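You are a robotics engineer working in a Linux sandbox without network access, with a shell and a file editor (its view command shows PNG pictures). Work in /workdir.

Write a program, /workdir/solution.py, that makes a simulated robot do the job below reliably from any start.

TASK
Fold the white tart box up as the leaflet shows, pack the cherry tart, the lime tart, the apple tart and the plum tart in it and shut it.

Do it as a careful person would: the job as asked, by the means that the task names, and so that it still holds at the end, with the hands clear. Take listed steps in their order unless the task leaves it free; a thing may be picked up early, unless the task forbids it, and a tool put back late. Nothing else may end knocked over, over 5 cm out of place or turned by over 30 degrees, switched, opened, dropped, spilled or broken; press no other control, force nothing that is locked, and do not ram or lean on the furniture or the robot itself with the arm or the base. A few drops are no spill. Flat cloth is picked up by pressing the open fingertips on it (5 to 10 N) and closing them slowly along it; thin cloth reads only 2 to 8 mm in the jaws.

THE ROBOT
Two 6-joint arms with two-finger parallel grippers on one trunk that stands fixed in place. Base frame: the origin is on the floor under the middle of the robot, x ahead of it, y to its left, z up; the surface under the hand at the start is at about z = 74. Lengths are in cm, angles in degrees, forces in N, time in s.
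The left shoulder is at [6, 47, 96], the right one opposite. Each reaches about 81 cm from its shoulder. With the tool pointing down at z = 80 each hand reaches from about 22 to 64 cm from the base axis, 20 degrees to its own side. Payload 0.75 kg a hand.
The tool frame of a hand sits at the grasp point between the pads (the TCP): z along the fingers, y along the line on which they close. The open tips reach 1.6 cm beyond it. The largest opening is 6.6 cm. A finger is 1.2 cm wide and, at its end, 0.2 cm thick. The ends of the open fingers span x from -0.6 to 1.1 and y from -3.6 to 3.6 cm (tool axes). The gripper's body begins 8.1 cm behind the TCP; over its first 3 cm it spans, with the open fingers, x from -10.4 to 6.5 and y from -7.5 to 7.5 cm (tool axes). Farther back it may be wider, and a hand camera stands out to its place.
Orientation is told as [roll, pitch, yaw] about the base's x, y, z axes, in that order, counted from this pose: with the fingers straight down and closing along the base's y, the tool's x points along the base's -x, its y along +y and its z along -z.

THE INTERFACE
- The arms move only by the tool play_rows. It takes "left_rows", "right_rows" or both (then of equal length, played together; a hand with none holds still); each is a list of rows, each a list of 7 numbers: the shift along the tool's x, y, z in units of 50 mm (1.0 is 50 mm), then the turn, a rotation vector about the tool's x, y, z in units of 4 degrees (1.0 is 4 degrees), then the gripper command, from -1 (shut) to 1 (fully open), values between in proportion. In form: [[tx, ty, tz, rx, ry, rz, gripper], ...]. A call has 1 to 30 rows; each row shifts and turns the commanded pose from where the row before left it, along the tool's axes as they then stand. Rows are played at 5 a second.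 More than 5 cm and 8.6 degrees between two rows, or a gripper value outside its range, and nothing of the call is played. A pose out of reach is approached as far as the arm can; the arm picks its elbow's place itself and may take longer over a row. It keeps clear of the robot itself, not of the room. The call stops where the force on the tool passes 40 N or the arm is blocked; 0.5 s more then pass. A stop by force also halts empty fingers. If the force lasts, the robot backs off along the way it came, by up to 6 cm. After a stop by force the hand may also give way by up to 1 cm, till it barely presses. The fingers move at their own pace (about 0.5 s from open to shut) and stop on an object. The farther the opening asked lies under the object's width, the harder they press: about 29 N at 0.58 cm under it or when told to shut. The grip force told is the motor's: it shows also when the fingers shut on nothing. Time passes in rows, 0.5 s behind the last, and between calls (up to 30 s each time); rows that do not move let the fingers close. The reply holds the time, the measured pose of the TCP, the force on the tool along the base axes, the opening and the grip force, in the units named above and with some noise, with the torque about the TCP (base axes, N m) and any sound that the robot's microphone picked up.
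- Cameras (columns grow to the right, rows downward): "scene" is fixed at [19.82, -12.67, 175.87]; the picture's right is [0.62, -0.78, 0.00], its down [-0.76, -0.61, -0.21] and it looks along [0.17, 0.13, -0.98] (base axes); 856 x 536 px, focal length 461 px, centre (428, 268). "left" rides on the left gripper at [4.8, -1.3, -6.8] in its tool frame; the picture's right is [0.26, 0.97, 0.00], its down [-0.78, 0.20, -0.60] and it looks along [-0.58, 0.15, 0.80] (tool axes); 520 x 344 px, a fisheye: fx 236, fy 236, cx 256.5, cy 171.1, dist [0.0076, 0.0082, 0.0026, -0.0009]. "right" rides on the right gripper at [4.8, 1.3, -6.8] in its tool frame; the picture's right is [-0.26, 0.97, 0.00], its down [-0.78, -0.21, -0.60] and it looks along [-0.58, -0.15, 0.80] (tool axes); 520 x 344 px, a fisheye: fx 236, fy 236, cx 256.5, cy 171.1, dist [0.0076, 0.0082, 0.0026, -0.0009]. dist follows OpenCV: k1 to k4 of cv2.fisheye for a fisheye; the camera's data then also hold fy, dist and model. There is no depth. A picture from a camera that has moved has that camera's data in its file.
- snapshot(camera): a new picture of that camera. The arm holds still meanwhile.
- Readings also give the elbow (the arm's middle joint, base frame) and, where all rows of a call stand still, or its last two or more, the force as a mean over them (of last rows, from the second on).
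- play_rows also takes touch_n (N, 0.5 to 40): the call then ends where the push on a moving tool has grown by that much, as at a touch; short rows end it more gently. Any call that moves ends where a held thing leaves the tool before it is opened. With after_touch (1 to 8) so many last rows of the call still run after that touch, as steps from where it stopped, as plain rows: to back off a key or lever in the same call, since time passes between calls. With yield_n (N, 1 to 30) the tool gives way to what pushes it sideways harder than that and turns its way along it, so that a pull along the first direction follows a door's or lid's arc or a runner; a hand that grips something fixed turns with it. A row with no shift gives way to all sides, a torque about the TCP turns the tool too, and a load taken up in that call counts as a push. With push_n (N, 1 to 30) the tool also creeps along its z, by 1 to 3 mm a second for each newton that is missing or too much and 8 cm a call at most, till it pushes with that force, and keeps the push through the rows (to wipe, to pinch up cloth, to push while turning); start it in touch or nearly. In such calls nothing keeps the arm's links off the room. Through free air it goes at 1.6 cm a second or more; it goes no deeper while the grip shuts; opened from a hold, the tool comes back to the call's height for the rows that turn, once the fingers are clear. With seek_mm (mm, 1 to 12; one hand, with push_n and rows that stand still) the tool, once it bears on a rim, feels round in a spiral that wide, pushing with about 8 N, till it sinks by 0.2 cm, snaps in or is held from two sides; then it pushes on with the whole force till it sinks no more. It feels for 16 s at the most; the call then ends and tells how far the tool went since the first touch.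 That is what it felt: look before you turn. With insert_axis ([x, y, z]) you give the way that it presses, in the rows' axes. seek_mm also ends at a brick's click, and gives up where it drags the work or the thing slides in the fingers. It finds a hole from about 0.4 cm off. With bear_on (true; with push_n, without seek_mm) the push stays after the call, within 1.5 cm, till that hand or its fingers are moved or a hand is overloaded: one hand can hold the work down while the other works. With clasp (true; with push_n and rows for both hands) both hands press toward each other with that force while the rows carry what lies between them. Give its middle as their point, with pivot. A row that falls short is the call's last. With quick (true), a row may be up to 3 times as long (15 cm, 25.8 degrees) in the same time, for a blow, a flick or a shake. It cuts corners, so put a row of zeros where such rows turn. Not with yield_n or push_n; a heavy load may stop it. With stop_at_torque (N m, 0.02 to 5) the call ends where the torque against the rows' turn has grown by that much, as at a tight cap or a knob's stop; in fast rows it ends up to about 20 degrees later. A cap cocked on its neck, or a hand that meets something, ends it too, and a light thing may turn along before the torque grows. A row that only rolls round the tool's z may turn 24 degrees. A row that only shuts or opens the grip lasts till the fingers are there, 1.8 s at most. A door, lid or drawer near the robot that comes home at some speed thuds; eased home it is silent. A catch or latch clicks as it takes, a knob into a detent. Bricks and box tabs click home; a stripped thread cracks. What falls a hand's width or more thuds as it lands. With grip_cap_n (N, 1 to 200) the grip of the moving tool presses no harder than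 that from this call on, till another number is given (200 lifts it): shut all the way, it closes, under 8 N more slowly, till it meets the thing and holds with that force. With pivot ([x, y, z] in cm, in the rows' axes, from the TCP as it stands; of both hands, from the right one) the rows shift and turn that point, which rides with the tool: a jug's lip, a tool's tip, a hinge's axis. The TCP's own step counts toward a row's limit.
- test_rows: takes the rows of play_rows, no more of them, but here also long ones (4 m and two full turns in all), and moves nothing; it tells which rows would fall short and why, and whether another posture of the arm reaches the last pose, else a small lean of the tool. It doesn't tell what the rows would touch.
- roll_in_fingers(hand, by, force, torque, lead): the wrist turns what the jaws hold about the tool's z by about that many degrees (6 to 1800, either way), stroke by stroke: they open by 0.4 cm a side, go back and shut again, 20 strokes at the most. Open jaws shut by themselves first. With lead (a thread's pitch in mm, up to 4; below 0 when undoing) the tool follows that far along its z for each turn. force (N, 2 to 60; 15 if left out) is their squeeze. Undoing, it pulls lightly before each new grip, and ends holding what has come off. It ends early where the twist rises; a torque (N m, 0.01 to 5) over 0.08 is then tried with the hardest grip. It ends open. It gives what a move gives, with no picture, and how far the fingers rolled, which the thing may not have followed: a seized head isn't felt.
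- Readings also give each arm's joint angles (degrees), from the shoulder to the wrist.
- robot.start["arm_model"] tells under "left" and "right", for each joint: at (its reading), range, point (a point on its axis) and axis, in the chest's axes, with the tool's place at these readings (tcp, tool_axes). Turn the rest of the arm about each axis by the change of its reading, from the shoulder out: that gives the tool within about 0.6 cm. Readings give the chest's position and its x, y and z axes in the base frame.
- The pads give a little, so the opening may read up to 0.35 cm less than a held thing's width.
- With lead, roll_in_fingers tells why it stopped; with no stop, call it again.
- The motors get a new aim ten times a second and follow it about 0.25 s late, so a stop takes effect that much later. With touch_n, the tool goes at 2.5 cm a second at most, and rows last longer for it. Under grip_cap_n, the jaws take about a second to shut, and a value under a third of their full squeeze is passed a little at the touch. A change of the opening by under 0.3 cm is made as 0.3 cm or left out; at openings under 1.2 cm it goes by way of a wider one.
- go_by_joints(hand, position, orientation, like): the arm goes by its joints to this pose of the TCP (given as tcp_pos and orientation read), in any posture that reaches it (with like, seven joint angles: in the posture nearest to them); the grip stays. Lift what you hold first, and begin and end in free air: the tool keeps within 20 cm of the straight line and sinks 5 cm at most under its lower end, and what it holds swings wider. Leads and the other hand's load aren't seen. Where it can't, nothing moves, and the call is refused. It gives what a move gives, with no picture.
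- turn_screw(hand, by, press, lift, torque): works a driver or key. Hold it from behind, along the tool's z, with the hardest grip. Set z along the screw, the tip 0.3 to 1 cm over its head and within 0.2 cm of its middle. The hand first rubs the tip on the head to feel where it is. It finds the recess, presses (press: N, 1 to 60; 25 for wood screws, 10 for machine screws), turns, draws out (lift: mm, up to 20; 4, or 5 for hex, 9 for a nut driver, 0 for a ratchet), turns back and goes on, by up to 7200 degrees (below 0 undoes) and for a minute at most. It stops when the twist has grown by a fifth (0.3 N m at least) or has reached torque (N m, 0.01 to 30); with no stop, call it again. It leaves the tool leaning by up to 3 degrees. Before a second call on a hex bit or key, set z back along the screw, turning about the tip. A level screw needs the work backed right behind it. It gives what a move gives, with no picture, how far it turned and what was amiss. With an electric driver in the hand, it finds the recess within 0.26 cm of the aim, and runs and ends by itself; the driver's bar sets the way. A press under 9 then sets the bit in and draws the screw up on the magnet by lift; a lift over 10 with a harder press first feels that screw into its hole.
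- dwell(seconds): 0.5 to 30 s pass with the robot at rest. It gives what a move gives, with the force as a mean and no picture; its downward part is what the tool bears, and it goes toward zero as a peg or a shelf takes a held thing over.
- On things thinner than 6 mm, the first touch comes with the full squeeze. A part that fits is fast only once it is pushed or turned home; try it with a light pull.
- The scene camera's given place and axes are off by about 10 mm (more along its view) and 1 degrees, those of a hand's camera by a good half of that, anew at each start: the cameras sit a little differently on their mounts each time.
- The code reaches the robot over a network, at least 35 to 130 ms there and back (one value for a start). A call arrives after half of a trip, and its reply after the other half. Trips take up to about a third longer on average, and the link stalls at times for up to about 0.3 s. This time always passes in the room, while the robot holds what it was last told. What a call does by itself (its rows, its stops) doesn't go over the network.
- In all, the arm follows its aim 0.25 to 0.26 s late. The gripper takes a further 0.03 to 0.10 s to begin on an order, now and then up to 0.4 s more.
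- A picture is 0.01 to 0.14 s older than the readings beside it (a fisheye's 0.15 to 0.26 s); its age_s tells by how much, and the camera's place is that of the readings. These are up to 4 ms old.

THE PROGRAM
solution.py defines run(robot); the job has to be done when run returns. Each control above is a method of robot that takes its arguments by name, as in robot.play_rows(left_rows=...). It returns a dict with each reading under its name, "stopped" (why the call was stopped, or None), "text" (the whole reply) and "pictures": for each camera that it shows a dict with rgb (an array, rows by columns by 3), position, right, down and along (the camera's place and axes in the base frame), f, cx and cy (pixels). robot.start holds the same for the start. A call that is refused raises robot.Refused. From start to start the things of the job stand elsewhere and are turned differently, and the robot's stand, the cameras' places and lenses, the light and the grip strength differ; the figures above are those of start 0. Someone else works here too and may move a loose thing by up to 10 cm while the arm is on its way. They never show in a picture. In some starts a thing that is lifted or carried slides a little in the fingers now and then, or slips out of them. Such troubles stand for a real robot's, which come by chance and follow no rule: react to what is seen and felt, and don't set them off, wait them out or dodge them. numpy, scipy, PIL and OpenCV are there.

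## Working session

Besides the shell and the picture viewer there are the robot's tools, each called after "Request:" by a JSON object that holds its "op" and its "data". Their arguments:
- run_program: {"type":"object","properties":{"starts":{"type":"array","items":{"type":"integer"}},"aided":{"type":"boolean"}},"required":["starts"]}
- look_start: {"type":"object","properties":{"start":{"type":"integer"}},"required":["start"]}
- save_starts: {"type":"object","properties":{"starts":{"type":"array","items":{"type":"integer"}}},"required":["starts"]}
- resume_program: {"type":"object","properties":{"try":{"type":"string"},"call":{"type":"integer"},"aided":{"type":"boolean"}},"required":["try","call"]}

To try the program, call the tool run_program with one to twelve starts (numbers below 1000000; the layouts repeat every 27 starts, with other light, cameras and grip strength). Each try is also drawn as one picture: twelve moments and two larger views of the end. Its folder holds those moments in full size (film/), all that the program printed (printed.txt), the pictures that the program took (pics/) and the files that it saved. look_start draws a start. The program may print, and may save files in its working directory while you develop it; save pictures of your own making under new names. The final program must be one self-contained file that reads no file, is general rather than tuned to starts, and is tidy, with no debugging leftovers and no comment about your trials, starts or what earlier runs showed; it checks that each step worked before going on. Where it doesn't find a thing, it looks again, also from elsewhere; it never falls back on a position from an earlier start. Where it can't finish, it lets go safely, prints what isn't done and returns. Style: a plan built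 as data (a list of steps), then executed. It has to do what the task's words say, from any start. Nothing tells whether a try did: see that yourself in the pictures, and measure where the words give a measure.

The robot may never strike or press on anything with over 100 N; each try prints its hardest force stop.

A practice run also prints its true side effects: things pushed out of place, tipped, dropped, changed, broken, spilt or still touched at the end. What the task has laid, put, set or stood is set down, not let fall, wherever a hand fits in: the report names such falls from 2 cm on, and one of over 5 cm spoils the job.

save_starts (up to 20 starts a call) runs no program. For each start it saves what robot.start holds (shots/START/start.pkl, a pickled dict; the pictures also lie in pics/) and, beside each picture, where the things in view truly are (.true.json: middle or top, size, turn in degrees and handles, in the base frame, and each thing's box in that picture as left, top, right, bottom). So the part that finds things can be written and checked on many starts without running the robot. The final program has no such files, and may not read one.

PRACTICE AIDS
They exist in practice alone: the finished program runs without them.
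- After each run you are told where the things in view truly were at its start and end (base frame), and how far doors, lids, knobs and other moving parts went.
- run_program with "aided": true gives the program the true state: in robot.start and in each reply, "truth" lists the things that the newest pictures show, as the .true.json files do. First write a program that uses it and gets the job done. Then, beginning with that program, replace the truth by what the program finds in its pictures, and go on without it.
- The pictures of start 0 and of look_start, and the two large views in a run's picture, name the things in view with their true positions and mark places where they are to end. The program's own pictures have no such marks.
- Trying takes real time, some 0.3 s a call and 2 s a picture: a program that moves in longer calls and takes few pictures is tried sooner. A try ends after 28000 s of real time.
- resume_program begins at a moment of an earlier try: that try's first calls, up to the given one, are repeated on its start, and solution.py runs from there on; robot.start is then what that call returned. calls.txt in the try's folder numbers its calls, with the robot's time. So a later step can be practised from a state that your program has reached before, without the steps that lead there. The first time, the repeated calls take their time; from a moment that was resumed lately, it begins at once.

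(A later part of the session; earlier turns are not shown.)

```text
truly, at the start (base frame, cm): white tart box middle [39.6, -1.8, 74.1], turned -154.0 degrees; cherry tart middle [32.8, 33.5, 74.9], turned -168.0 degrees; white tart box inside top [39.7, -1.9, 74.3], turned -154.0 degrees; lime tart middle [35.7, -34.5, 74.9], turned -86.0 degrees; apple tart middle [44.4, 29.8, 74.9], turned 101.0 degrees; plum tart middle [55.6, -37.2, 74.9], turned 95.0 degrees; white tart box right back ear middle [34.6, -16.0, 74.1], turned to 0.0 degrees (shut 90.0, open 0.0); white tart box inner wall middle [32.5, 13.1, 74.1], turned to 0.0 degrees (shut 90.0, open 0.0); white tart box wall top middle [33.7, 10.5, 74.1], turned to -0.0 degrees (shut 90.0, open 0.0); white tart box right side middle [30.0, -6.4, 74.1], turned to -0.0 degrees (shut 90.0, open 0.0); white tart box front wall middle [35.0, 7.9, 74.1], turned to -0.0 degrees (shut 90.0, open 0.0); white tart box back wall middle [44.3, -11.4, 74.1], turned to -0.0 degrees (shut 90.0, open 0.0); white tart box left front ear middle [44.6, 12.6, 74.1], turned to -0.0 degrees (shut 90.0, open 0.0); white tart box right lid wing middle [40.1, -25.1, 74.1], turned to 0.0 degrees (shut 90.0, open 0.0); white tart box right front ear middle [25.3, 3.3, 74.1], turned to -0.0 degrees (shut 90.0, open 0.0); white tart box lid middle [48.6, -20.6, 74.1], turned to 0.0 degrees (shut 90.0, open 0.0)
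truly, at the end (base frame, cm): white tart box inside top [40.2, 2.6, 74.3], turned 179.0 degrees; white tart box wall top middle [40.4, 10.7, 79.3], turned to 83.9 degrees (shut 90.0, open 0.0); white tart box front wall middle [40.4, 11.0, 76.7], turned to 89.5 degrees (shut 90.0, open 0.0); white tart box inner wall middle [40.4, 10.3, 76.8], turned to 95.3 degrees (shut 90.0, open 0.0); white tart box lid middle [40.2, 2.1, 78.9], turned to 94.3 degrees (shut 90.0, open 0.0); white tart box right side middle [32.1, 3.0, 76.7], turned to 89.6 degrees (shut 90.0, open 0.0); white tart box right lid wing middle [32.6, 2.5, 77.0], turned to 91.0 degrees (shut 90.0, open 0.0); white tart box left side middle [48.4, 2.6, 76.7], turned to 89.6 degrees (shut 90.0, open 0.0); white tart box back wall middle [40.1, -5.4, 76.7], turned to 88.0 degrees (shut 90.0, open 0.0); drain bung middle [46.8, 42.0, 77.1], turned -90.0 degrees; press spindle middle [52.8, 42.0, 78.3], turned -90.0 degrees; spindle holder middle [49.8, 42.0, 75.2], turned -90.0 degrees; hand wheel middle [35.3, 44.8, 75.7], turned -90.0 degrees; pressing plate middle [49.8, 53.0, 79.5], turned -90.0 degrees; basket handle middle [55.0, -46.8, 80.6], turned 0.0 degrees; thumb nut middle [32.3, 55.5, 74.7], turned -90.0 degrees
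truly, parts that move: white tart box right back ear turns from 90 (shut) to 0 (open) degrees: 0 at the start, -32.1 to 172 on the way, 89.5 at the end; white tart box inner wall turns from 90 (shut) to 0 (open) degrees: 0 at the start, 0 to 124.3 on the way, 95.3 at the end; white tart box wall top turns from 90 (shut) to 0 (open) degrees: -0 at the start, -0 to 84.4 on the way, 83.9 at the end; white tart box right side turns from 90 (shut) to 0 (open) degrees: -0 at the start, -0 to 149.7 on the way, 89.6 at the end; white tart box front wall turns from 90 (shut) to 0 (open) degrees: -0 at the start, -0.2 to 90.6 on the way, 89.5 at the end; white tart box back wall turns from 90 (shut) to 0 (open) degrees: -0 at the start, -1.2 to 90.6 on the way, 88 at the end; white tart box left front ear turns from 90 (shut) to 0 (open) degrees: -0 at the start, -16.1 to 172 on the way, 89.6 at the end; white tart box right lid wing turns from 90 (shut) to 0 (open) degrees: 0 at the start, 0 to 162.3 on the way, 91 at the end

start 11: the program ran to its end; ended at 930 s after 633 calls; force stops 0; side effects: none; picture: runs/069_start11/film.png
truly, at the start (base frame, cm): white tart box middle [47.1, -0.4, 74.1], turned -166.0 degrees; cherry tart middle [39.6, 27.2, 74.9], turned 133.0 degrees; white tart box inside top [47.2, -0.6, 74.3], turned -166.0 degrees; lime tart middle [37.4, -30.0, 74.9], turned -157.0 degrees; apple tart middle [65.7, 15.0, 74.9], turned 24.0 degrees; plum tart middle [58.5, -39.4, 74.9], turned -131.0 degrees; white tart box right back ear middle [39.4, -13.4, 74.1], turned to 0.0 degrees (shut 90.0, open 0.0); white tart box right lid wing middle [43.0, -23.4, 74.1], turned to 0.0 degrees (shut 90.0, open 0.0); white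 tart box back wall middle [49.8, -10.8, 74.1], turned to -0.0 degrees (shut 90.0, open 0.0); white tart box right front ear middle [34.1, 7.4, 74.1], turned to -0.0 degrees (shut 90.0, open 0.0); white tart box lid middle [52.3, -20.7, 74.1], turned to 0.0 degrees (shut 90.0, open 0.0); white tart box right side middle [36.7, -3.0, 74.1], turned to -0.0 degrees (shut 90.0, open 0.0); white tart box front wall middle [44.5, 10.0, 74.1], turned to -0.0 degrees (shut 90.0, open 0.0); white tart box wall top middle [43.7, 12.8, 74.1], turned to -0.0 degrees (shut 90.0, open 0.0); white tart box inner wall middle [43.0, 15.6, 74.1], turned to -0.0 degrees (shut 90.0, open 0.0); white tart box lid flap middle [54.7, -30.1, 74.1], turned to 0.0 degrees (shut 90.0, open 0.0)
truly, at the end (base frame, cm): white tart box middle [40.0, 2.9, 74.1], turned -179.0 degrees; white tart box inside top [40.0, 2.7, 74.3], turned -179.0 degrees; white tart box wall top middle [39.8, 10.8, 79.2], turned to 91.3 degrees (shut 90.0, open 0.0); white tart box front wall middle [39.8, 11.1, 76.7], turned to 89.4 degrees (shut 90.0, open 0.0); white tart box inner wall middle [39.8, 10.4, 76.7], turned to 87.9 degrees (shut 90.0, open 0.0); white tart box lid flap middle [39.8, 9.9, 76.5], turned to 85.0 degrees (shut 90.0, open 0.0); white tart box lid middle [40.0, 2.2, 78.9], turned to 94.7 degrees (shut 90.0, open 0.0); white tart box right side middle [31.8, 2.7, 76.7], turned to 89.7 degrees (shut 90.0, open 0.0); white tart box right lid wing middle [32.3, 2.3, 76.9], turned to 90.1 degrees (shut 90.0, open 0.0); white tart box left side middle [48.2, 3.1, 76.7], turned to 89.7 degrees (shut 90.0, open 0.0); hand wheel middle [40.3, 39.8, 75.7], turned -90.0 degrees; drain bung middle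 [51.8, 37.0, 77.1], turned -90.0 degrees; white tart box back wall middle [40.2, -5.3, 76.7], turned to 87.7 degrees (shut 90.0, open 0.0); spindle holder middle [54.8, 37.0, 75.2], turned -90.0 degrees; press spindle middle [57.8, 37.0, 78.3], turned -90.0 degrees; pressing plate middle [54.8, 48.0, 79.5], turned -90.0 degrees
truly, parts that move: white tart box right back ear turns from 90 (shut) to 0 (open) degrees: 0 at the start, -14.2 to 172 on the way, 89.5 at the end; white tart box right lid wing turns from 90 (shut) to 0 (open) degrees: 0 at the start, 0 to 162.8 on the way, 90.1 at the end; white tart box back wall turns from 90 (shut) to 0 (open) degrees: -0 at the start, -0.8 to 90.6 on the way, 87.7 at the end; white tart box right front ear turns from 90 (shut) to 0 (open) degrees: -0 at the start, -14.2 to 172 on the way, 89.6 at the end; white tart box lid turns from 90 (shut) to 0 (open) degrees: 0 at the start, -1.7 to 94.7 on the way, 94.7 at the end; white tart box right side turns from 90 (shut) to 0 (open) degrees: -0 at the start, -0 to 141.5 on the way, 89.7 at the end; white tart box front wall turns from 90 (shut) to 0 (open) degrees: -0 at the start, -0.2 to 90.6 on the way, 89.4 at the end; white tart box wall top turns from 90 (shut) to 0 (open) degrees: -0 at the start, -0 to 92.6 on the way, 91.3 at the end

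start 13: the program ran to its end; ended at 1020 s after 693 calls; force stops 0; side effects: none; picture: runs/069_start13/film.png
truly, at the start (base frame, cm): white tart box middle [38.8, 4.7, 74.1], turned 166.0 degrees; cherry tart middle [36.0, 32.2, 74.9], turned -83.0 degrees; white tart box inside top [38.8, 4.6, 74.3], turned 166.0 degrees; lime tart middle [40.4, -31.6, 74.9], turned 25.0 degrees; apple tart middle [67.8, 19.0, 74.9], turned 132.0 degrees; plum tart middle [50.7, -27.3, 74.9], turned 105.0 degrees; white tart box right front ear middle [31.1, 17.8, 74.1], turned to -0.0 degrees (shut 90.0, open 0.0); white tart box right side middle [28.4, 7.4, 74.1], turned to -0.0 degrees (shut 90.0, open 0.0); white tart box front wall middle [41.5, 15.1, 74.1], turned to -0.0 degrees (shut 90.0, open 0.0); white tart box wall top middle [42.2, 17.9, 74.1], turned to -0.0 degrees (shut 90.0, open 0.0); white tart box inner wall middle [42.9, 20.7, 74.1], turned to -0.0 degrees (shut 90.0, open 0.0); white tart box right back ear middle [25.8, -3.0, 74.1], turned to 0.0 degrees (shut 90.0, open 0.0); white tart box lid middle [33.6, -15.6, 74.1], turned to 0.0 degrees (shut 90.0, open 0.0); white tart box back wall middle [36.2, -5.7, 74.1], turned to -0.0 degrees (shut 90.0, open 0.0); white tart box left front ear middle [51.8, 12.5, 74.1], turned to -0.0 degrees (shut 90.0, open 0.0); white tart box right lid wing middle [24.2, -13.5, 74.1], turned to 0.0 degrees (shut 90.0, open 0.0)
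truly, at the end (base frame, cm): white tart box inside top [39.1, 2.3, 74.3], turned -178.0 degrees; white tart box wall top middle [38.8, 10.3, 79.3], turned to 84.6 degrees (shut 90.0, open 0.0); white tart box front wall middle [38.8, 10.7, 76.7], turned to 89.5 degrees (shut 90.0, open 0.0); white tart box inner wall middle [38.8, 9.9, 76.8], turned to 94.5 degrees (shut 90.0, open 0.0); white tart box lid middle [39.1, 2.0, 78.9], turned to 92.2 degrees (shut 90.0, open 0.0); white tart box right lid wing middle [31.3, 2.0, 77.0], turned to 88.0 degrees (shut 90.0, open 0.0); white tart box right side middle [30.9, 2.2, 76.7], turned to 89.5 degrees (shut 90.0, open 0.0); white tart box left side middle [47.2, 2.8, 76.7], turned to 89.5 degrees (shut 90.0, open 0.0); white tart box back wall middle [39.3, -5.7, 76.7], turned to 90.2 degrees (shut 90.0, open 0.0); drain bung middle [46.8, 42.0, 77.1], turned -90.0 degrees; hand wheel middle [35.3, 44.8, 75.7], turned -90.0 degrees; press spindle middle [52.8, 42.0, 78.3], turned -90.0 degrees; spindle holder middle [49.8, 42.0, 75.2], turned -90.0 degrees; pressing plate middle [49.8, 53.0, 79.5], turned -90.0 degrees; basket handle middle [55.0, -46.8, 80.6], turned 0.0 degrees; basket handle middle [55.0, -51.2, 80.6], turned 0.0 degrees
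truly, parts that move: white tart box right front ear turns from 90 (shut) to 0 (open) degrees: -0 at the start, -21.9 to 172 on the way, 89.6 at the end; white tart box right side turns from 90 (shut) to 0 (open) degrees: -0 at the start, -0 to 144.3 on the way, 89.5 at the end; white tart box front wall turns from 90 (shut) to 0 (open) degrees: -0 at the start, -0.2 to 90.6 on the way, 89.5 at the end; white tart box wall top turns from 90 (shut) to 0 (open) degrees: -0 at the start, -0 to 85 on the way, 84.6 at the end; white tart box inner wall turns from 90 (shut) to 0 (open) degrees: -0 at the start, -0 to 123.1 on the way, 94.5 at the end; white tart box right back ear turns from 90 (shut) to 0 (open) degrees: 0 at the start, -21.8 to 172 on the way, 89.7 at the end; white tart box lid turns from 90 (shut) to 0 (open) degrees: 0 at the start, -0.5 to 92.2 on the way, 92.2 at the end; white tart box back wall turns from 90 (shut) to 0 (open) degrees: -0 at the start, -0.1 to 90.6 on the way, 90.2 at the end

start 15: the program ran to its end; ended at 894 s after 620 calls; force stops 0; side effects: none; picture: runs/069_start15/film.png
truly, at the start (base frame, cm): white tart box middle [49.7, -3.7, 74.1], turned 6.0 degrees; cherry tart middle [39.1, 33.6, 74.9], turned 30.0 degrees; white tart box inside top [49.7, -3.5, 74.3], turned 6.0 degrees; lime tart middle [40.8, -38.2, 74.9], turned 103.0 degrees; apple tart middle [67.8, 30.1, 74.9], turned 135.0 degrees; plum tart middle [53.4, -34.6, 74.9], turned 103.0 degrees; white tart box left back ear middle [38.0, 5.9, 74.1], turned to 0.0 degrees (shut 90.0, open 0.0); white tart box left lid wing middle [38.0, 16.5, 74.1], turned to 0.0 degrees (shut 90.0, open 0.0); white tart box left front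 ear middle [40.1, -15.4, 74.1], turned to -0.0 degrees (shut 90.0, open 0.0); white tart box left side middle [39.0, -4.7, 74.1], turned to -0.0 degrees (shut 90.0, open 0.0); white tart box back wall middle [48.6, 7.0, 74.1], turned to -0.0 degrees (shut 90.0, open 0.0); white tart box lid middle [47.6, 17.1, 74.1], turned to 0.0 degrees (shut 90.0, open 0.0); white tart box inner wall middle [51.3, -20.1, 74.1], turned to 0.0 degrees (shut 90.0, open 0.0); white tart box wall top middle [51.0, -17.2, 74.1], turned to -0.0 degrees (shut 90.0, open 0.0); white tart box front wall middle [50.7, -14.4, 74.1], turned to -0.0 degrees (shut 90.0, open 0.0); white tart box lid flap middle [46.7, 26.8, 74.1], turned to 0.0 degrees (shut 90.0, open 0.0)
truly, at the end (base frame, cm): white tart box wall top middle [39.7, -10.1, 79.3], turned to 83.2 degrees (shut 90.0, open 0.0); white tart box front wall middle [39.7, -10.5, 76.7], turned to 89.5 degrees (shut 90.0, open 0.0); white tart box inner wall middle [39.7, -9.7, 76.8], turned to 96.0 degrees (shut 90.0, open 0.0); white tart box lid middle [39.8, -1.6, 78.9], turned to 94.4 degrees (shut 90.0, open 0.0); white tart box left side middle [31.6, -2.2, 76.7], turned to 89.6 degrees (shut 90.0, open 0.0); white tart box left lid wing middle [32.1, -1.8, 77.0], turned to 89.6 degrees (shut 90.0, open 0.0); white tart box right side middle [47.9, -2.3, 76.7], turned to 89.6 degrees (shut 90.0, open 0.0); white tart box left back ear middle [34.5, 5.6, 76.7], turned to 89.9 degrees (shut 90.0, open 0.0); white tart box back wall middle [39.8, 6.0, 76.7], turned to 87.9 degrees (shut 90.0, open 0.0); hand wheel middle [40.3, 44.8, 75.7], turned -90.0 degrees; drain bung middle [51.8, 42.0, 77.1], turned -90.0 degrees; basket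 handle middle [60.0, -46.8, 80.6], turned 0.0 degrees; spindle holder middle [54.8, 42.0, 75.2], turned -90.0 degrees; press spindle middle [57.8, 42.0, 78.3], turned -90.0 degrees; basket handle middle [60.0, -51.2, 80.6], turned 0.0 degrees; handle holder middle [60.0, -49.0, 75.1], turned 0.0 degrees
truly, parts that move: white tart box left back ear turns from 90 (shut) to 0 (open) degrees: 0 at the start, -17.2 to 172 on the way, 89.9 at the end; white tart box left lid wing turns from 90 (shut) to 0 (open) degrees: 0 at the start, 0 to 159.5 on the way, 89.6 at the end; white tart box left front ear turns from 90 (shut) to 0 (open) degrees: -0 at the start, -17.2 to 172 on the way, 89.6 at the end; white tart box left side turns from 90 (shut) to 0 (open) degrees: -0 at the start, -0 to 142.5 on the way, 89.6 at the end; white tart box back wall turns from 90 (shut) to 0 (open) degrees: -0 at the start, -0.8 to 90.6 on the way, 87.9 at the end; white tart box lid turns from 90 (shut) to 0 (open) degrees: 0 at the start, -0.4 to 94.4 on the way, 94.4 at the end; white tart box inner wall turns from 90 (shut) to 0 (open) degrees: 0 at the start, 0 to 133.8 on the way, 96 at the end; white tart box wall top turns from 90 (shut) to 0 (open) degrees: -0 at the start, -0 to 83.9 on the way, 83.2 at the end

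start 18: the program ran to its end; ended at 988 s after 657 calls; force stops 0; side effects: none; picture: runs/069_start18/film.png
truly, at the start (base frame, cm): white tart box middle [44.9, 2.3, 74.1], turned -164.0 degrees; cherry tart middle [31.9, 28.4, 74.9], turned -119.0 degrees; white tart box inside top [44.9, 2.1, 74.3], turned -164.0 degrees; lime tart middle [37.8, -41.7, 74.9], turned -78.0 degrees; apple tart middle [48.3, 27.5, 74.9], turned 44.0 degrees; plum tart middle [35.7, -33.5, 74.9], turned -66.0 degrees; white tart box inner wall middle [40.2, 18.1, 74.1], turned to -0.0 degrees (shut 90.0, open 0.0); white tart box wall top middle [41.0, 15.4, 74.1], turned to -0.0 degrees (shut 90.0, open 0.0); white tart box front wall middle [41.8, 12.6, 74.1], turned to -0.0 degrees (shut 90.0, open 0.0); white tart box right front ear middle [31.6, 9.6, 74.1], turned to -0.0 degrees (shut 90.0, open 0.0); white tart box left front ear middle [52.1, 15.6, 74.1], turned to -0.0 degrees (shut 90.0, open 0.0); drain bung middle [46.8, 37.0, 77.1], turned -90.0 degrees; white tart box right lid wing middle [41.6, -20.8, 74.1], turned to 0.0 degrees (shut 90.0, open 0.0); white tart box right side middle [34.6, -0.7, 74.1], turned to -0.0 degrees (shut 90.0, open 0.0); press spindle middle [52.8, 37.0, 78.3], turned -90.0 degrees; white tart box right back ear middle [37.6, -11.0, 74.1], turned to 0.0 degrees (shut 90.0, open 0.0)
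truly, at the end (base frame, cm): white tart box wall top middle [39.8, 10.2, 79.3], turned to 82.6 degrees (shut 90.0, open 0.0); white tart box front wall middle [39.8, 10.6, 76.7], turned to 89.5 degrees (shut 90.0, open 0.0); white tart box inner wall middle [39.8, 9.8, 76.8], turned to 96.5 degrees (shut 90.0, open 0.0); white tart box lid flap middle [39.8, 9.4, 77.0], turned to 86.9 degrees (shut 90.0, open 0.0); white tart box lid middle [39.7, 1.7, 79.2], turned to 92.8 degrees (shut 90.0, open 0.0); white tart box right lid wing middle [32.0, 2.0, 77.2], turned to 89.5 degrees (shut 90.0, open 0.0); white tart box right side middle [31.6, 2.4, 76.7], turned to 89.6 degrees (shut 90.0, open 0.0); white tart box left side middle [47.9, 2.3, 76.7], turned to 89.6 degrees (shut 90.0, open 0.0); drain bung middle [46.8, 37.0, 77.1], turned -90.0 degrees; hand wheel middle [35.3, 39.8, 75.7], turned -90.0 degrees; press spindle middle [52.8, 37.0, 78.3], turned -90.0 degrees; spindle holder middle [49.8, 37.0, 75.2], turned -90.0 degrees; white tart box back wall middle [39.7, -5.9, 76.7], turned to 87.7 degrees (shut 90.0, open 0.0); pressing plate middle [49.8, 48.0, 79.5], turned -90.0 degrees; thumb nut middle [32.3, 50.5, 74.7], turned -90.0 degrees; basket handle middle [55.0, -51.8, 80.6], turned 0.0 degrees
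truly, parts that move: white tart box inner wall turns from 90 (shut) to 0 (open) degrees: -0 at the start, -0 to 124.3 on the way, 96.5 at the end; white tart box wall top turns from 90 (shut) to 0 (open) degrees: -0 at the start, -0 to 82.7 on the way, 82.6 at the end; white tart box front wall turns from 90 (shut) to 0 (open) degrees: -0 at the start, -0.2 to 90.6 on the way, 89.5 at the end; white tart box right front ear turns from 90 (shut) to 0 (open) degrees: -0 at the start, -49.4 to 172 on the way, 89.6 at the end; white tart box left front ear turns from 90 (shut) to 0 (open) degrees: -0 at the start, -15.1 to 172 on the way, 89.6 at the end; white tart box right lid wing turns from 90 (shut) to 0 (open) degrees: 0 at the start, 0 to 161.3 on the way, 89.5 at the end; white tart box right side turns from 90 (shut) to 0 (open) degrees: -0 at the start, -0 to 152 on the way, 89.6 at the end; white tart box right back ear turns from 90 (shut) to 0 (open) degrees: 0 at the start, -49.4 to 172 on the way, 91 at the end

start 20: the program ran to its end; ended at 990 s after 694 calls; force stops 0; side effects: none; picture: runs/069_start20/film.png
truly, at the start (base frame, cm): white tart box middle [49.4, 2.0, 74.1], turned -169.0 degrees; cherry tart middle [42.7, 28.0, 74.9], turned 85.0 degrees; white tart box inside top [49.4, 1.8, 74.3], turned -169.0 degrees; lime tart middle [42.7, -32.8, 74.9], turned -76.0 degrees; apple tart middle [53.8, 28.4, 74.9], turned 61.0 degrees; plum tart middle [63.2, -37.6, 74.9], turned -53.0 degrees; white tart box right front ear middle [36.9, 10.6, 74.1], turned to -0.0 degrees (shut 90.0, open 0.0); white tart box right side middle [38.8, 0.0, 74.1], turned to 0.0 degrees (shut 90.0, open 0.0); white tart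 box front wall middle [47.4, 12.5, 74.1], turned to -0.0 degrees (shut 90.0, open 0.0); white tart box wall top middle [46.9, 15.4, 74.1], turned to -0.0 degrees (shut 90.0, open 0.0); white tart box inner wall middle [46.4, 18.2, 74.1], turned to -0.0 degrees (shut 90.0, open 0.0); white tart box right back ear middle [40.8, -10.5, 74.1], turned to 0.0 degrees (shut 90.0, open 0.0); white tart box right lid wing middle [43.8, -20.7, 74.1], turned to 0.0 degrees (shut 90.0, open 0.0); white tart box back wall middle [51.3, -8.6, 74.1], turned to -0.0 degrees (shut 90.0, open 0.0); white tart box left front ear middle [57.9, 14.5, 74.1], turned to -0.0 degrees (shut 90.0, open 0.0); white tart box lid middle [53.2, -18.6, 74.1], turned to 0.0 degrees (shut 90.0, open 0.0)
truly, at the end (base frame, cm): white tart box inside top [38.9, 2.4, 74.3], turned -179.0 degrees; white tart box wall top middle [38.7, 10.5, 79.3], turned to 88.4 degrees (shut 90.0, open 0.0); white tart box front wall middle [38.7, 10.8, 76.7], turned to 89.4 degrees (shut 90.0, open 0.0); white tart box inner wall middle [38.7, 10.1, 76.8], turned to 90.8 degrees (shut 90.0, open 0.0); white tart box lid middle [38.9, 2.0, 78.9], turned to 93.9 degrees (shut 90.0, open 0.0); white tart box right side middle [30.7, 2.4, 76.7], turned to 89.6 degrees (shut 90.0, open 0.0); white tart box right lid wing middle [31.1, 2.1, 76.9], turned to 88.0 degrees (shut 90.0, open 0.0); white tart box left side middle [47.0, 2.8, 76.7], turned to 89.6 degrees (shut 90.0, open 0.0); white tart box back wall middle [39.0, -5.6, 76.7], turned to 88.6 degrees (shut 90.0, open 0.0); hand wheel middle [45.3, 44.8, 75.7], turned -90.0 degrees; drain bung middle [56.8, 42.0, 77.1], turned -90.0 degrees; spindle holder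 middle [59.8, 42.0, 75.2], turned -90.0 degrees; press spindle middle [62.8, 42.0, 78.3], turned -90.0 degrees; thumb nut middle [42.3, 55.5, 74.7], turned -90.0 degrees; thumb nut middle [49.3, 55.5, 74.7], turned -90.0 degrees; pressing plate middle [59.8, 53.0, 79.5], turned -90.0 degrees
truly, parts that move: white tart box right front ear turns from 90 (shut) to 0 (open) degrees: -0 at the start, -18 to 172 on the way, 89.6 at the end; white tart box right side turns from 90 (shut) to 0 (open) degrees: 0 at the start, -0.2 to 142.8 on the way, 89.6 at the end; white tart box front wall turns from 90 (shut) to 0 (open) degrees: -0 at the start, -0.2 to 90.6 on the way, 89.4 at the end; white tart box wall top turns from 90 (shut) to 0 (open) degrees: -0 at the start, -0.9 to 89.6 on the way, 88.4 at the end; white tart box inner wall turns from 90 (shut) to 0 (open) degrees: -0 at the start, -0 to 124.1 on the way, 90.8 at the end; white tart box right back ear turns from 90 (shut) to 0 (open) degrees: 0 at the start, -18 to 172 on the way, 90.6 at the end; white tart box right lid wing turns from 90 (shut) to 0 (open) degrees: 0 at the start, 0 to 157.6 on the way, 88 at the end; white tart box back wall turns from 90 (shut) to 0 (open) degrees: -0 at the start, -0.1 to 90.6 on the way, 88.6 at the end

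start 22: the program ran to its end; ended at 986 s after 703 calls; force stops 0; side effects: none; picture: runs/069_start22/film.png
truly, at the start (base frame, cm): white tart box middle [46.3, 5.7, 74.1], turned 170.0 degrees; cherry tart middle [41.0, 32.1, 74.9], turned 102.0 degrees; white tart box inside top [46.3, 5.5, 74.3], turned 170.0 degrees; lime tart middle [35.1, -39.2, 74.9], turned 178.0 degrees; apple tart middle [66.5, 24.3, 74.9], turned 15.0 degrees; plum tart middle [37.0, -30.1, 74.9], turned 27.0 degrees; white tart box lid flap middle [41.1, -24.5, 74.1], turned to 0.0 degrees (shut 90.0, open 0.0); white tart box right lid wing middle [33.2, -13.6, 74.1], turned to 0.0 degrees (shut 90.0, open 0.0); white tart box lid middle [42.7, -14.9, 74.1], turned to 0.0 degrees (shut 90.0, open 0.0); white tart box right front ear middle [37.6, 18.1, 74.1], turned to -0.0 degrees (shut 90.0, open 0.0); white tart box left lid wing middle [52.2, -16.9, 74.1], turned to 0.0 degrees (shut 90.0, open 0.0); white tart box wall top middle [48.7, 19.1, 74.1], turned to -0.0 degrees (shut 90.0, open 0.0); white tart box front wall middle [48.2, 16.2, 74.1], turned to -0.0 degrees (shut 90.0, open 0.0); white tart box back wall middle [44.5, -4.9, 74.1], turned to -0.0 degrees (shut 90.0, open 0.0); white tart box inner wall middle [49.2, 21.9, 74.1], turned to -0.0 degrees (shut 90.0, open 0.0); white tart box right back ear middle [34.0, -3.0, 74.1], turned to 0.0 degrees (shut 90.0, open 0.0)
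truly, at the end (base frame, cm): white tart box inside top [40.0, 2.4, 74.3], turned -180.0 degrees; white tart box wall top middle [39.9, 10.5, 79.3], turned to 82.0 degrees (shut 90.0, open 0.0); white tart box front wall middle [39.9, 10.8, 76.7], turned to 89.5 degrees (shut 90.0, open 0.0); white tart box inner wall middle [39.9, 10.1, 76.8], turned to 97.1 degrees (shut 90.0, open 0.0); white tart box lid flap middle [39.9, 9.6, 76.6], turned to 85.5 degrees (shut 90.0, open 0.0); white tart box lid middle [40.0, 1.9, 79.0], turned to 94.3 degrees (shut 90.0, open 0.0); white tart box right side middle [31.8, 2.5, 76.7], turned to 89.6 degrees (shut 90.0, open 0.0); white tart box right lid wing middle [32.2, 2.1, 77.0], turned to 89.1 degrees (shut 90.0, open 0.0); white tart box left side middle [48.1, 2.7, 76.7], turned to 89.6 degrees (shut 90.0, open 0.0); white tart box back wall middle [40.0, -5.7, 76.7], turned to 87.8 degrees (shut 90.0, open 0.0); hand wheel middle [40.3, 44.8, 75.7], turned -90.0 degrees; drain bung middle [51.8, 42.0, 77.1], turned -90.0 degrees; spindle holder middle [54.8, 42.0, 75.2], turned -90.0 degrees; press spindle middle [57.8, 42.0, 78.3], turned -90.0 degrees; thumb nut middle [44.3, 55.5, 74.7], turned -90.0 degrees; pressing plate middle [54.8, 53.0, 79.5], turned -90.0 degrees
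truly, parts that move: white tart box lid flap turns from 90 (shut) to 0 (open) degrees: 0 at the start, 0 to 115.8 on the way, 85.5 at the end; white tart box right lid wing turns from 90 (shut) to 0 (open) degrees: 0 at the start, 0 to 161 on the way, 89.1 at the end; white tart box lid turns from 90 (shut) to 0 (open) degrees: 0 at the start, -0.5 to 94.3 on the way, 94.3 at the end; white tart box right front ear turns from 90 (shut) to 0 (open) degrees: -0 at the start, -15.6 to 172 on the way, 89.6 at the end; white tart box left lid wing turns from 90 (shut) to 0 (open) degrees: 0 at the start, 0 to 156.2 on the way, 88.6 at the end; white tart box wall top turns from 90 (shut) to 0 (open) degrees: -0 at the start, -0 to 82.4 on the way, 82 at the end; white tart box front wall turns from 90 (shut) to 0 (open) degrees: -0 at the start, -0.2 to 90.5 on the way, 89.5 at the end; white tart box back wall turns from 90 (shut) to 0 (open) degrees: -0 at the start, -0.3 to 90.6 on the way, 87.8 at the end

start 23: the program ran to its end; ended at 930 s after 646 calls; force stops 0; side effects: none; picture: runs/069_start23/film.png
truly, at the start (base frame, cm): white tart box middle [48.2, -0.8, 74.1], turned -165.0 degrees; cherry tart middle [47.8, 33.0, 74.9], turned -155.0 degrees; white tart box inside top [48.3, -1.0, 74.3], turned -165.0 degrees; lime tart middle [43.2, -35.4, 74.9], turned 121.0 degrees; apple tart middle [63.9, 29.5, 74.9], turned -68.0 degrees; plum tart middle [70.0, -32.9, 74.9], turned 2.0 degrees; white tart box right front ear middle [35.1, 6.9, 74.1], turned to -0.0 degrees (shut 90.0, open 0.0); white tart box inner wall middle [44.0, 15.1, 74.1], turned to -0.0 degrees (shut 90.0, open 0.0); white tart box wall top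 middle [44.7, 12.4, 74.1], turned to -0.0 degrees (shut 90.0, open 0.0); white tart box front wall middle [45.5, 9.6, 74.1], turned to -0.0 degrees (shut 90.0, open 0.0); white tart box right side middle [37.9, -3.5, 74.1], turned to -0.0 degrees (shut 90.0, open 0.0); white tart box right back ear middle [40.6, -13.9, 74.1], turned to 0.0 degrees (shut 90.0, open 0.0); white tart box left front ear middle [55.8, 12.3, 74.1], turned to -0.0 degrees (shut 90.0, open 0.0); white tart box right lid wing middle [44.3, -23.8, 74.1], turned to 0.0 degrees (shut 90.0, open 0.0); hand wheel middle [40.3, 44.8, 75.7], turned -90.0 degrees; white tart box back wall middle [50.9, -11.2, 74.1], turned to -0.0 degrees (shut 90.0, open 0.0)
truly, at the end (base frame, cm): white tart box inside top [40.2, 2.1, 74.3], turned -179.0 degrees; white tart box wall top middle [40.0, 10.1, 79.3], turned to 88.6 degrees (shut 90.0, open 0.0); white tart box front wall middle [40.0, 10.4, 76.7], turned to 89.4 degrees (shut 90.0, open 0.0); white tart box inner wall middle [40.0, 9.7, 76.7], turned to 90.6 degrees (shut 90.0, open 0.0); white tart box lid middle [40.3, 1.6, 78.9], turned to 94.8 degrees (shut 90.0, open 0.0); white tart box right side middle [32.1, 2.1, 76.7], turned to 89.7 degrees (shut 90.0, open 0.0); white tart box right lid wing middle [32.5, 1.6, 76.9], turned to 88.5 degrees (shut 90.0, open 0.0); white tart box left side middle [48.4, 2.5, 76.7], turned to 89.7 degrees (shut 90.0, open 0.0); white tart box back wall middle [40.4, -6.0, 76.7], turned to 87.7 degrees (shut 90.0, open 0.0); hand wheel middle [40.3, 44.8, 75.7], turned -90.0 degrees; drain bung middle [51.8, 42.0, 77.1], turned -90.0 degrees; spindle holder middle [54.8, 42.0, 75.2], turned -90.0 degrees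; press spindle middle [57.8, 42.0, 78.3], turned -90.0 degrees; thumb nut middle [37.3, 55.5, 74.7], turned -90.0 degrees; thumb nut middle [44.3, 55.5, 74.7], turned -90.0 degrees; pressing plate middle [54.8, 53.0, 79.5], turned -90.0 degrees
truly, parts that move: white tart box right front ear turns from 90 (shut) to 0 (open) degrees: -0 at the start, -20.8 to 172 on the way, 89.6 at the end; white tart box inner wall turns from 90 (shut) to 0 (open) degrees: -0 at the start, -0 to 133.1 on the way, 90.6 at the end; white tart box wall top turns from 90 (shut) to 0 (open) degrees: -0 at the start, -0 to 90.2 on the way, 88.6 at the end; white tart box front wall turns from 90 (shut) to 0 (open) degrees: -0 at the start, -0.2 to 90.6 on the way, 89.4 at the end; white tart box right side turns from 90 (shut) to 0 (open) degrees: -0 at the start, -0 to 143.8 on the way, 89.7 at the end; white tart box right back ear turns from 90 (shut) to 0 (open) degrees: 0 at the start, -20.7 to 172 on the way, 89.5 at the end; white tart box left front ear turns from 90 (shut) to 0 (open) degrees: -0 at the start, -17.1 to 172 on the way, 89.6 at the end; white tart box right lid wing turns from 90 (shut) to 0 (open) degrees: 0 at the start, 0 to 159.9 on the way, 88.5 at the end

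start 25: the program ran to its end; ended at 692 s after 458 calls; force stops 1, the hardest at 40 N; side effects: none; picture: runs/069_start25/film.png
truly, at the start (base frame, cm): white tart box middle [42.2, -8.0, 74.1], turned -148.0 degrees; cherry tart middle [36.2, 24.1, 74.9], turned 113.0 degrees; white tart box inside top [42.3, -8.1, 74.3], turned -148.0 degrees; lime tart middle [34.6, -35.3, 74.9], turned -97.0 degrees; apple tart middle [57.0, 22.7, 74.9], turned -1.0 degrees; plum tart middle [51.3, -39.9, 74.9], turned 74.0 degrees; white tart box right back ear middle [38.8, -22.7, 74.1], turned to 0.0 degrees (shut 90.0, open 0.0); white tart box right side middle [33.1, -13.7, 74.1], turned to -0.0 degrees (shut 90.0, open 0.0); white tart box back wall middle [47.9, -17.0, 74.1], turned to -0.0 degrees (shut 90.0, open 0.0); white tart box right lid wing middle [45.3, -31.1, 74.1], turned to 0.0 degrees (shut 90.0, open 0.0); white tart box inner wall middle [33.4, 6.0, 74.1], turned to -0.0 degrees (shut 90.0, open 0.0); white tart box wall top middle [34.9, 3.6, 74.1], turned to -0.0 degrees (shut 90.0, open 0.0); white tart box front wall middle [36.5, 1.1, 74.1], turned to -0.0 degrees (shut 90.0, open 0.0); white tart box lid middle [53.3, -25.7, 74.1], turned to 0.0 degrees (shut 90.0, open 0.0); white tart box right front ear middle [27.4, -4.5, 74.1], turned to -0.0 degrees (shut 90.0, open 0.0); white tart box left front ear middle [45.5, 6.8, 74.1], turned to -0.0 degrees (shut 90.0, open 0.0)
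truly, at the end (base frame, cm): white tart box middle [40.7, 2.5, 74.1], turned -179.0 degrees; cherry tart middle [37.5, 4.8, 75.2], turned 70.0 degrees; white tart box inside top [40.7, 2.3, 74.3], turned -179.0 degrees; lime tart middle [37.5, -0.8, 75.2], turned -33.0 degrees; apple tart middle [44.2, 5.0, 75.2], turned 31.0 degrees; plum tart middle [63.8, -38.9, 74.9], turned 119.0 degrees; basket handle middle [55.8, -46.6, 80.6], turned 0.0 degrees; basket handle middle [55.7, -51.2, 80.6], turned 0.0 degrees; handle holder middle [55.7, -49.0, 75.1], turned 0.0 degrees; white tart box left lid wing middle [50.8, -18.5, 74.2], turned to 0.5 degrees (shut 90.0, open 0.0); tart box leaflet middle [75.6, -15.6, 87.3], turned -87.0 degrees; white tart box lid flap middle [41.3, -28.1, 74.2], turned to 0.6 degrees (shut 90.0, open 0.0); hand wheel middle [35.3, 44.8, 75.7], turned -90.0 degrees; white tart box lid middle [41.1, -18.4, 74.1], turned to -0.0 degrees (shut 90.0, open 0.0); white tart box wall top middle [40.5, 10.4, 79.3], turned to 78.4 degrees (shut 90.0, open 0.0); drain bung middle [46.8, 42.0, 77.1], turned -90.0 degrees
truly, parts that move: white tart box right back ear turns from 90 (shut) to 0 (open) degrees: 0 at the start, -41.8 to 172 on the way, 93.3 at the end; white tart box right side turns from 90 (shut) to 0 (open) degrees: -0 at the start, -0 to 150.2 on the way, 88.6 at the end; white tart box back wall turns from 90 (shut) to 0 (open) degrees: -0 at the start, -0.1 to 0.2 on the way, 0 at the end; white tart box right lid wing turns from 90 (shut) to 0 (open) degrees: 0 at the start, 0 to 0.7 on the way, 0.6 at the end; white tart box inner wall turns from 90 (shut) to 0 (open) degrees: -0 at the start, -0 to 133.6 on the way,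 100.6 at the end; white tart box wall top turns from 90 (shut) to 0 (open) degrees: -0 at the start, -0 to 80.1 on the way, 78.4 at the end; white tart box front wall turns from 90 (shut) to 0 (open) degrees: -0 at the start, -0.2 to 90.6 on the way, 89.6 at the end; white tart box lid turns from 90 (shut) to 0 (open) degrees: 0 at the start, -0.2 to 0 on the way, -0 at the end
FAILED the plum tart is not in the jaws
```

```bash
cd /workdir/src; python3 t38.py 069; grep -e FAILED -e RETRY ../runs/069*/log.txt | cut -c13-150 | head -30
```

```text
069_start3 side-:21 inner:17 side+:7 side+:22 flap:27 wing+:8 wing-:25
069_start5 side-:12 inner:14 side+:6 side+:26 flap:26 wing+:4 wing+:29 wing-:29
069_start9 side-:20 inner:19 side+:11 flap:25 wing+:16 wing-:24
069_start10 side-:21 inner:20 side+:20 flap:29 wing+:18 wing-:30
069_start11 side-:14 inner:17 side+:21 flap:26 wing+:23 wing-:29
069_start13 side-:19 inner:16 side+:6 side+:24 flap:27 wing+:1 wing+:29 wing-:26
069_start15 side-:13 inner:21 side+:20 flap:26 wing+:10 wing-:22
069_start18 side-:21 inner:14 side+:4 side+:22 flap:28 wing+:2 wing+:26 wing-:29
069_start20 side-:13 inner:16 side+:14 flap:27 wing+:2 wing+:11 wing-:22
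069_start22 side-:12 inner:20 side+:6 side+:21 flap:26 wing+:14 wing-:23
069_start23 side-:0 side-:15 inner:21 side+:7 side+:28 flap:27 wing+:28 wing-:27
069_start25 side-:21 inner:19 side+:5 side+:25
start25/log.txt:   RETRY the plum tart is not in the jaws
start25/log.txt:   RETRY stopped in row 1 (right hand): the force on the tool passed its limit at 40 N (the readings are from after the st
start25/log.txt:   RETRY the plum tart is not in the jaws
start25/log.txt:   RETRY the plum tart is not in the jaws
start25/log.txt:FAILED the plum tart is not in the jaws
start3/log.txt:   RETRY stopped in row 12 (left hand): the force on the tool passed its limit at 40 N (the readings are from after the sto
start3/log.txt:   RETRY stopped in row 1 (left hand): the force on the tool passed its limit at 43 N (the readings are from after the stop
start9/log.txt:   RETRY a pose is out of reach
start9/log.txt:   RETRY stopped in row 17 (right hand): the held thing left the tool; the commanded pose is now the measured one
```

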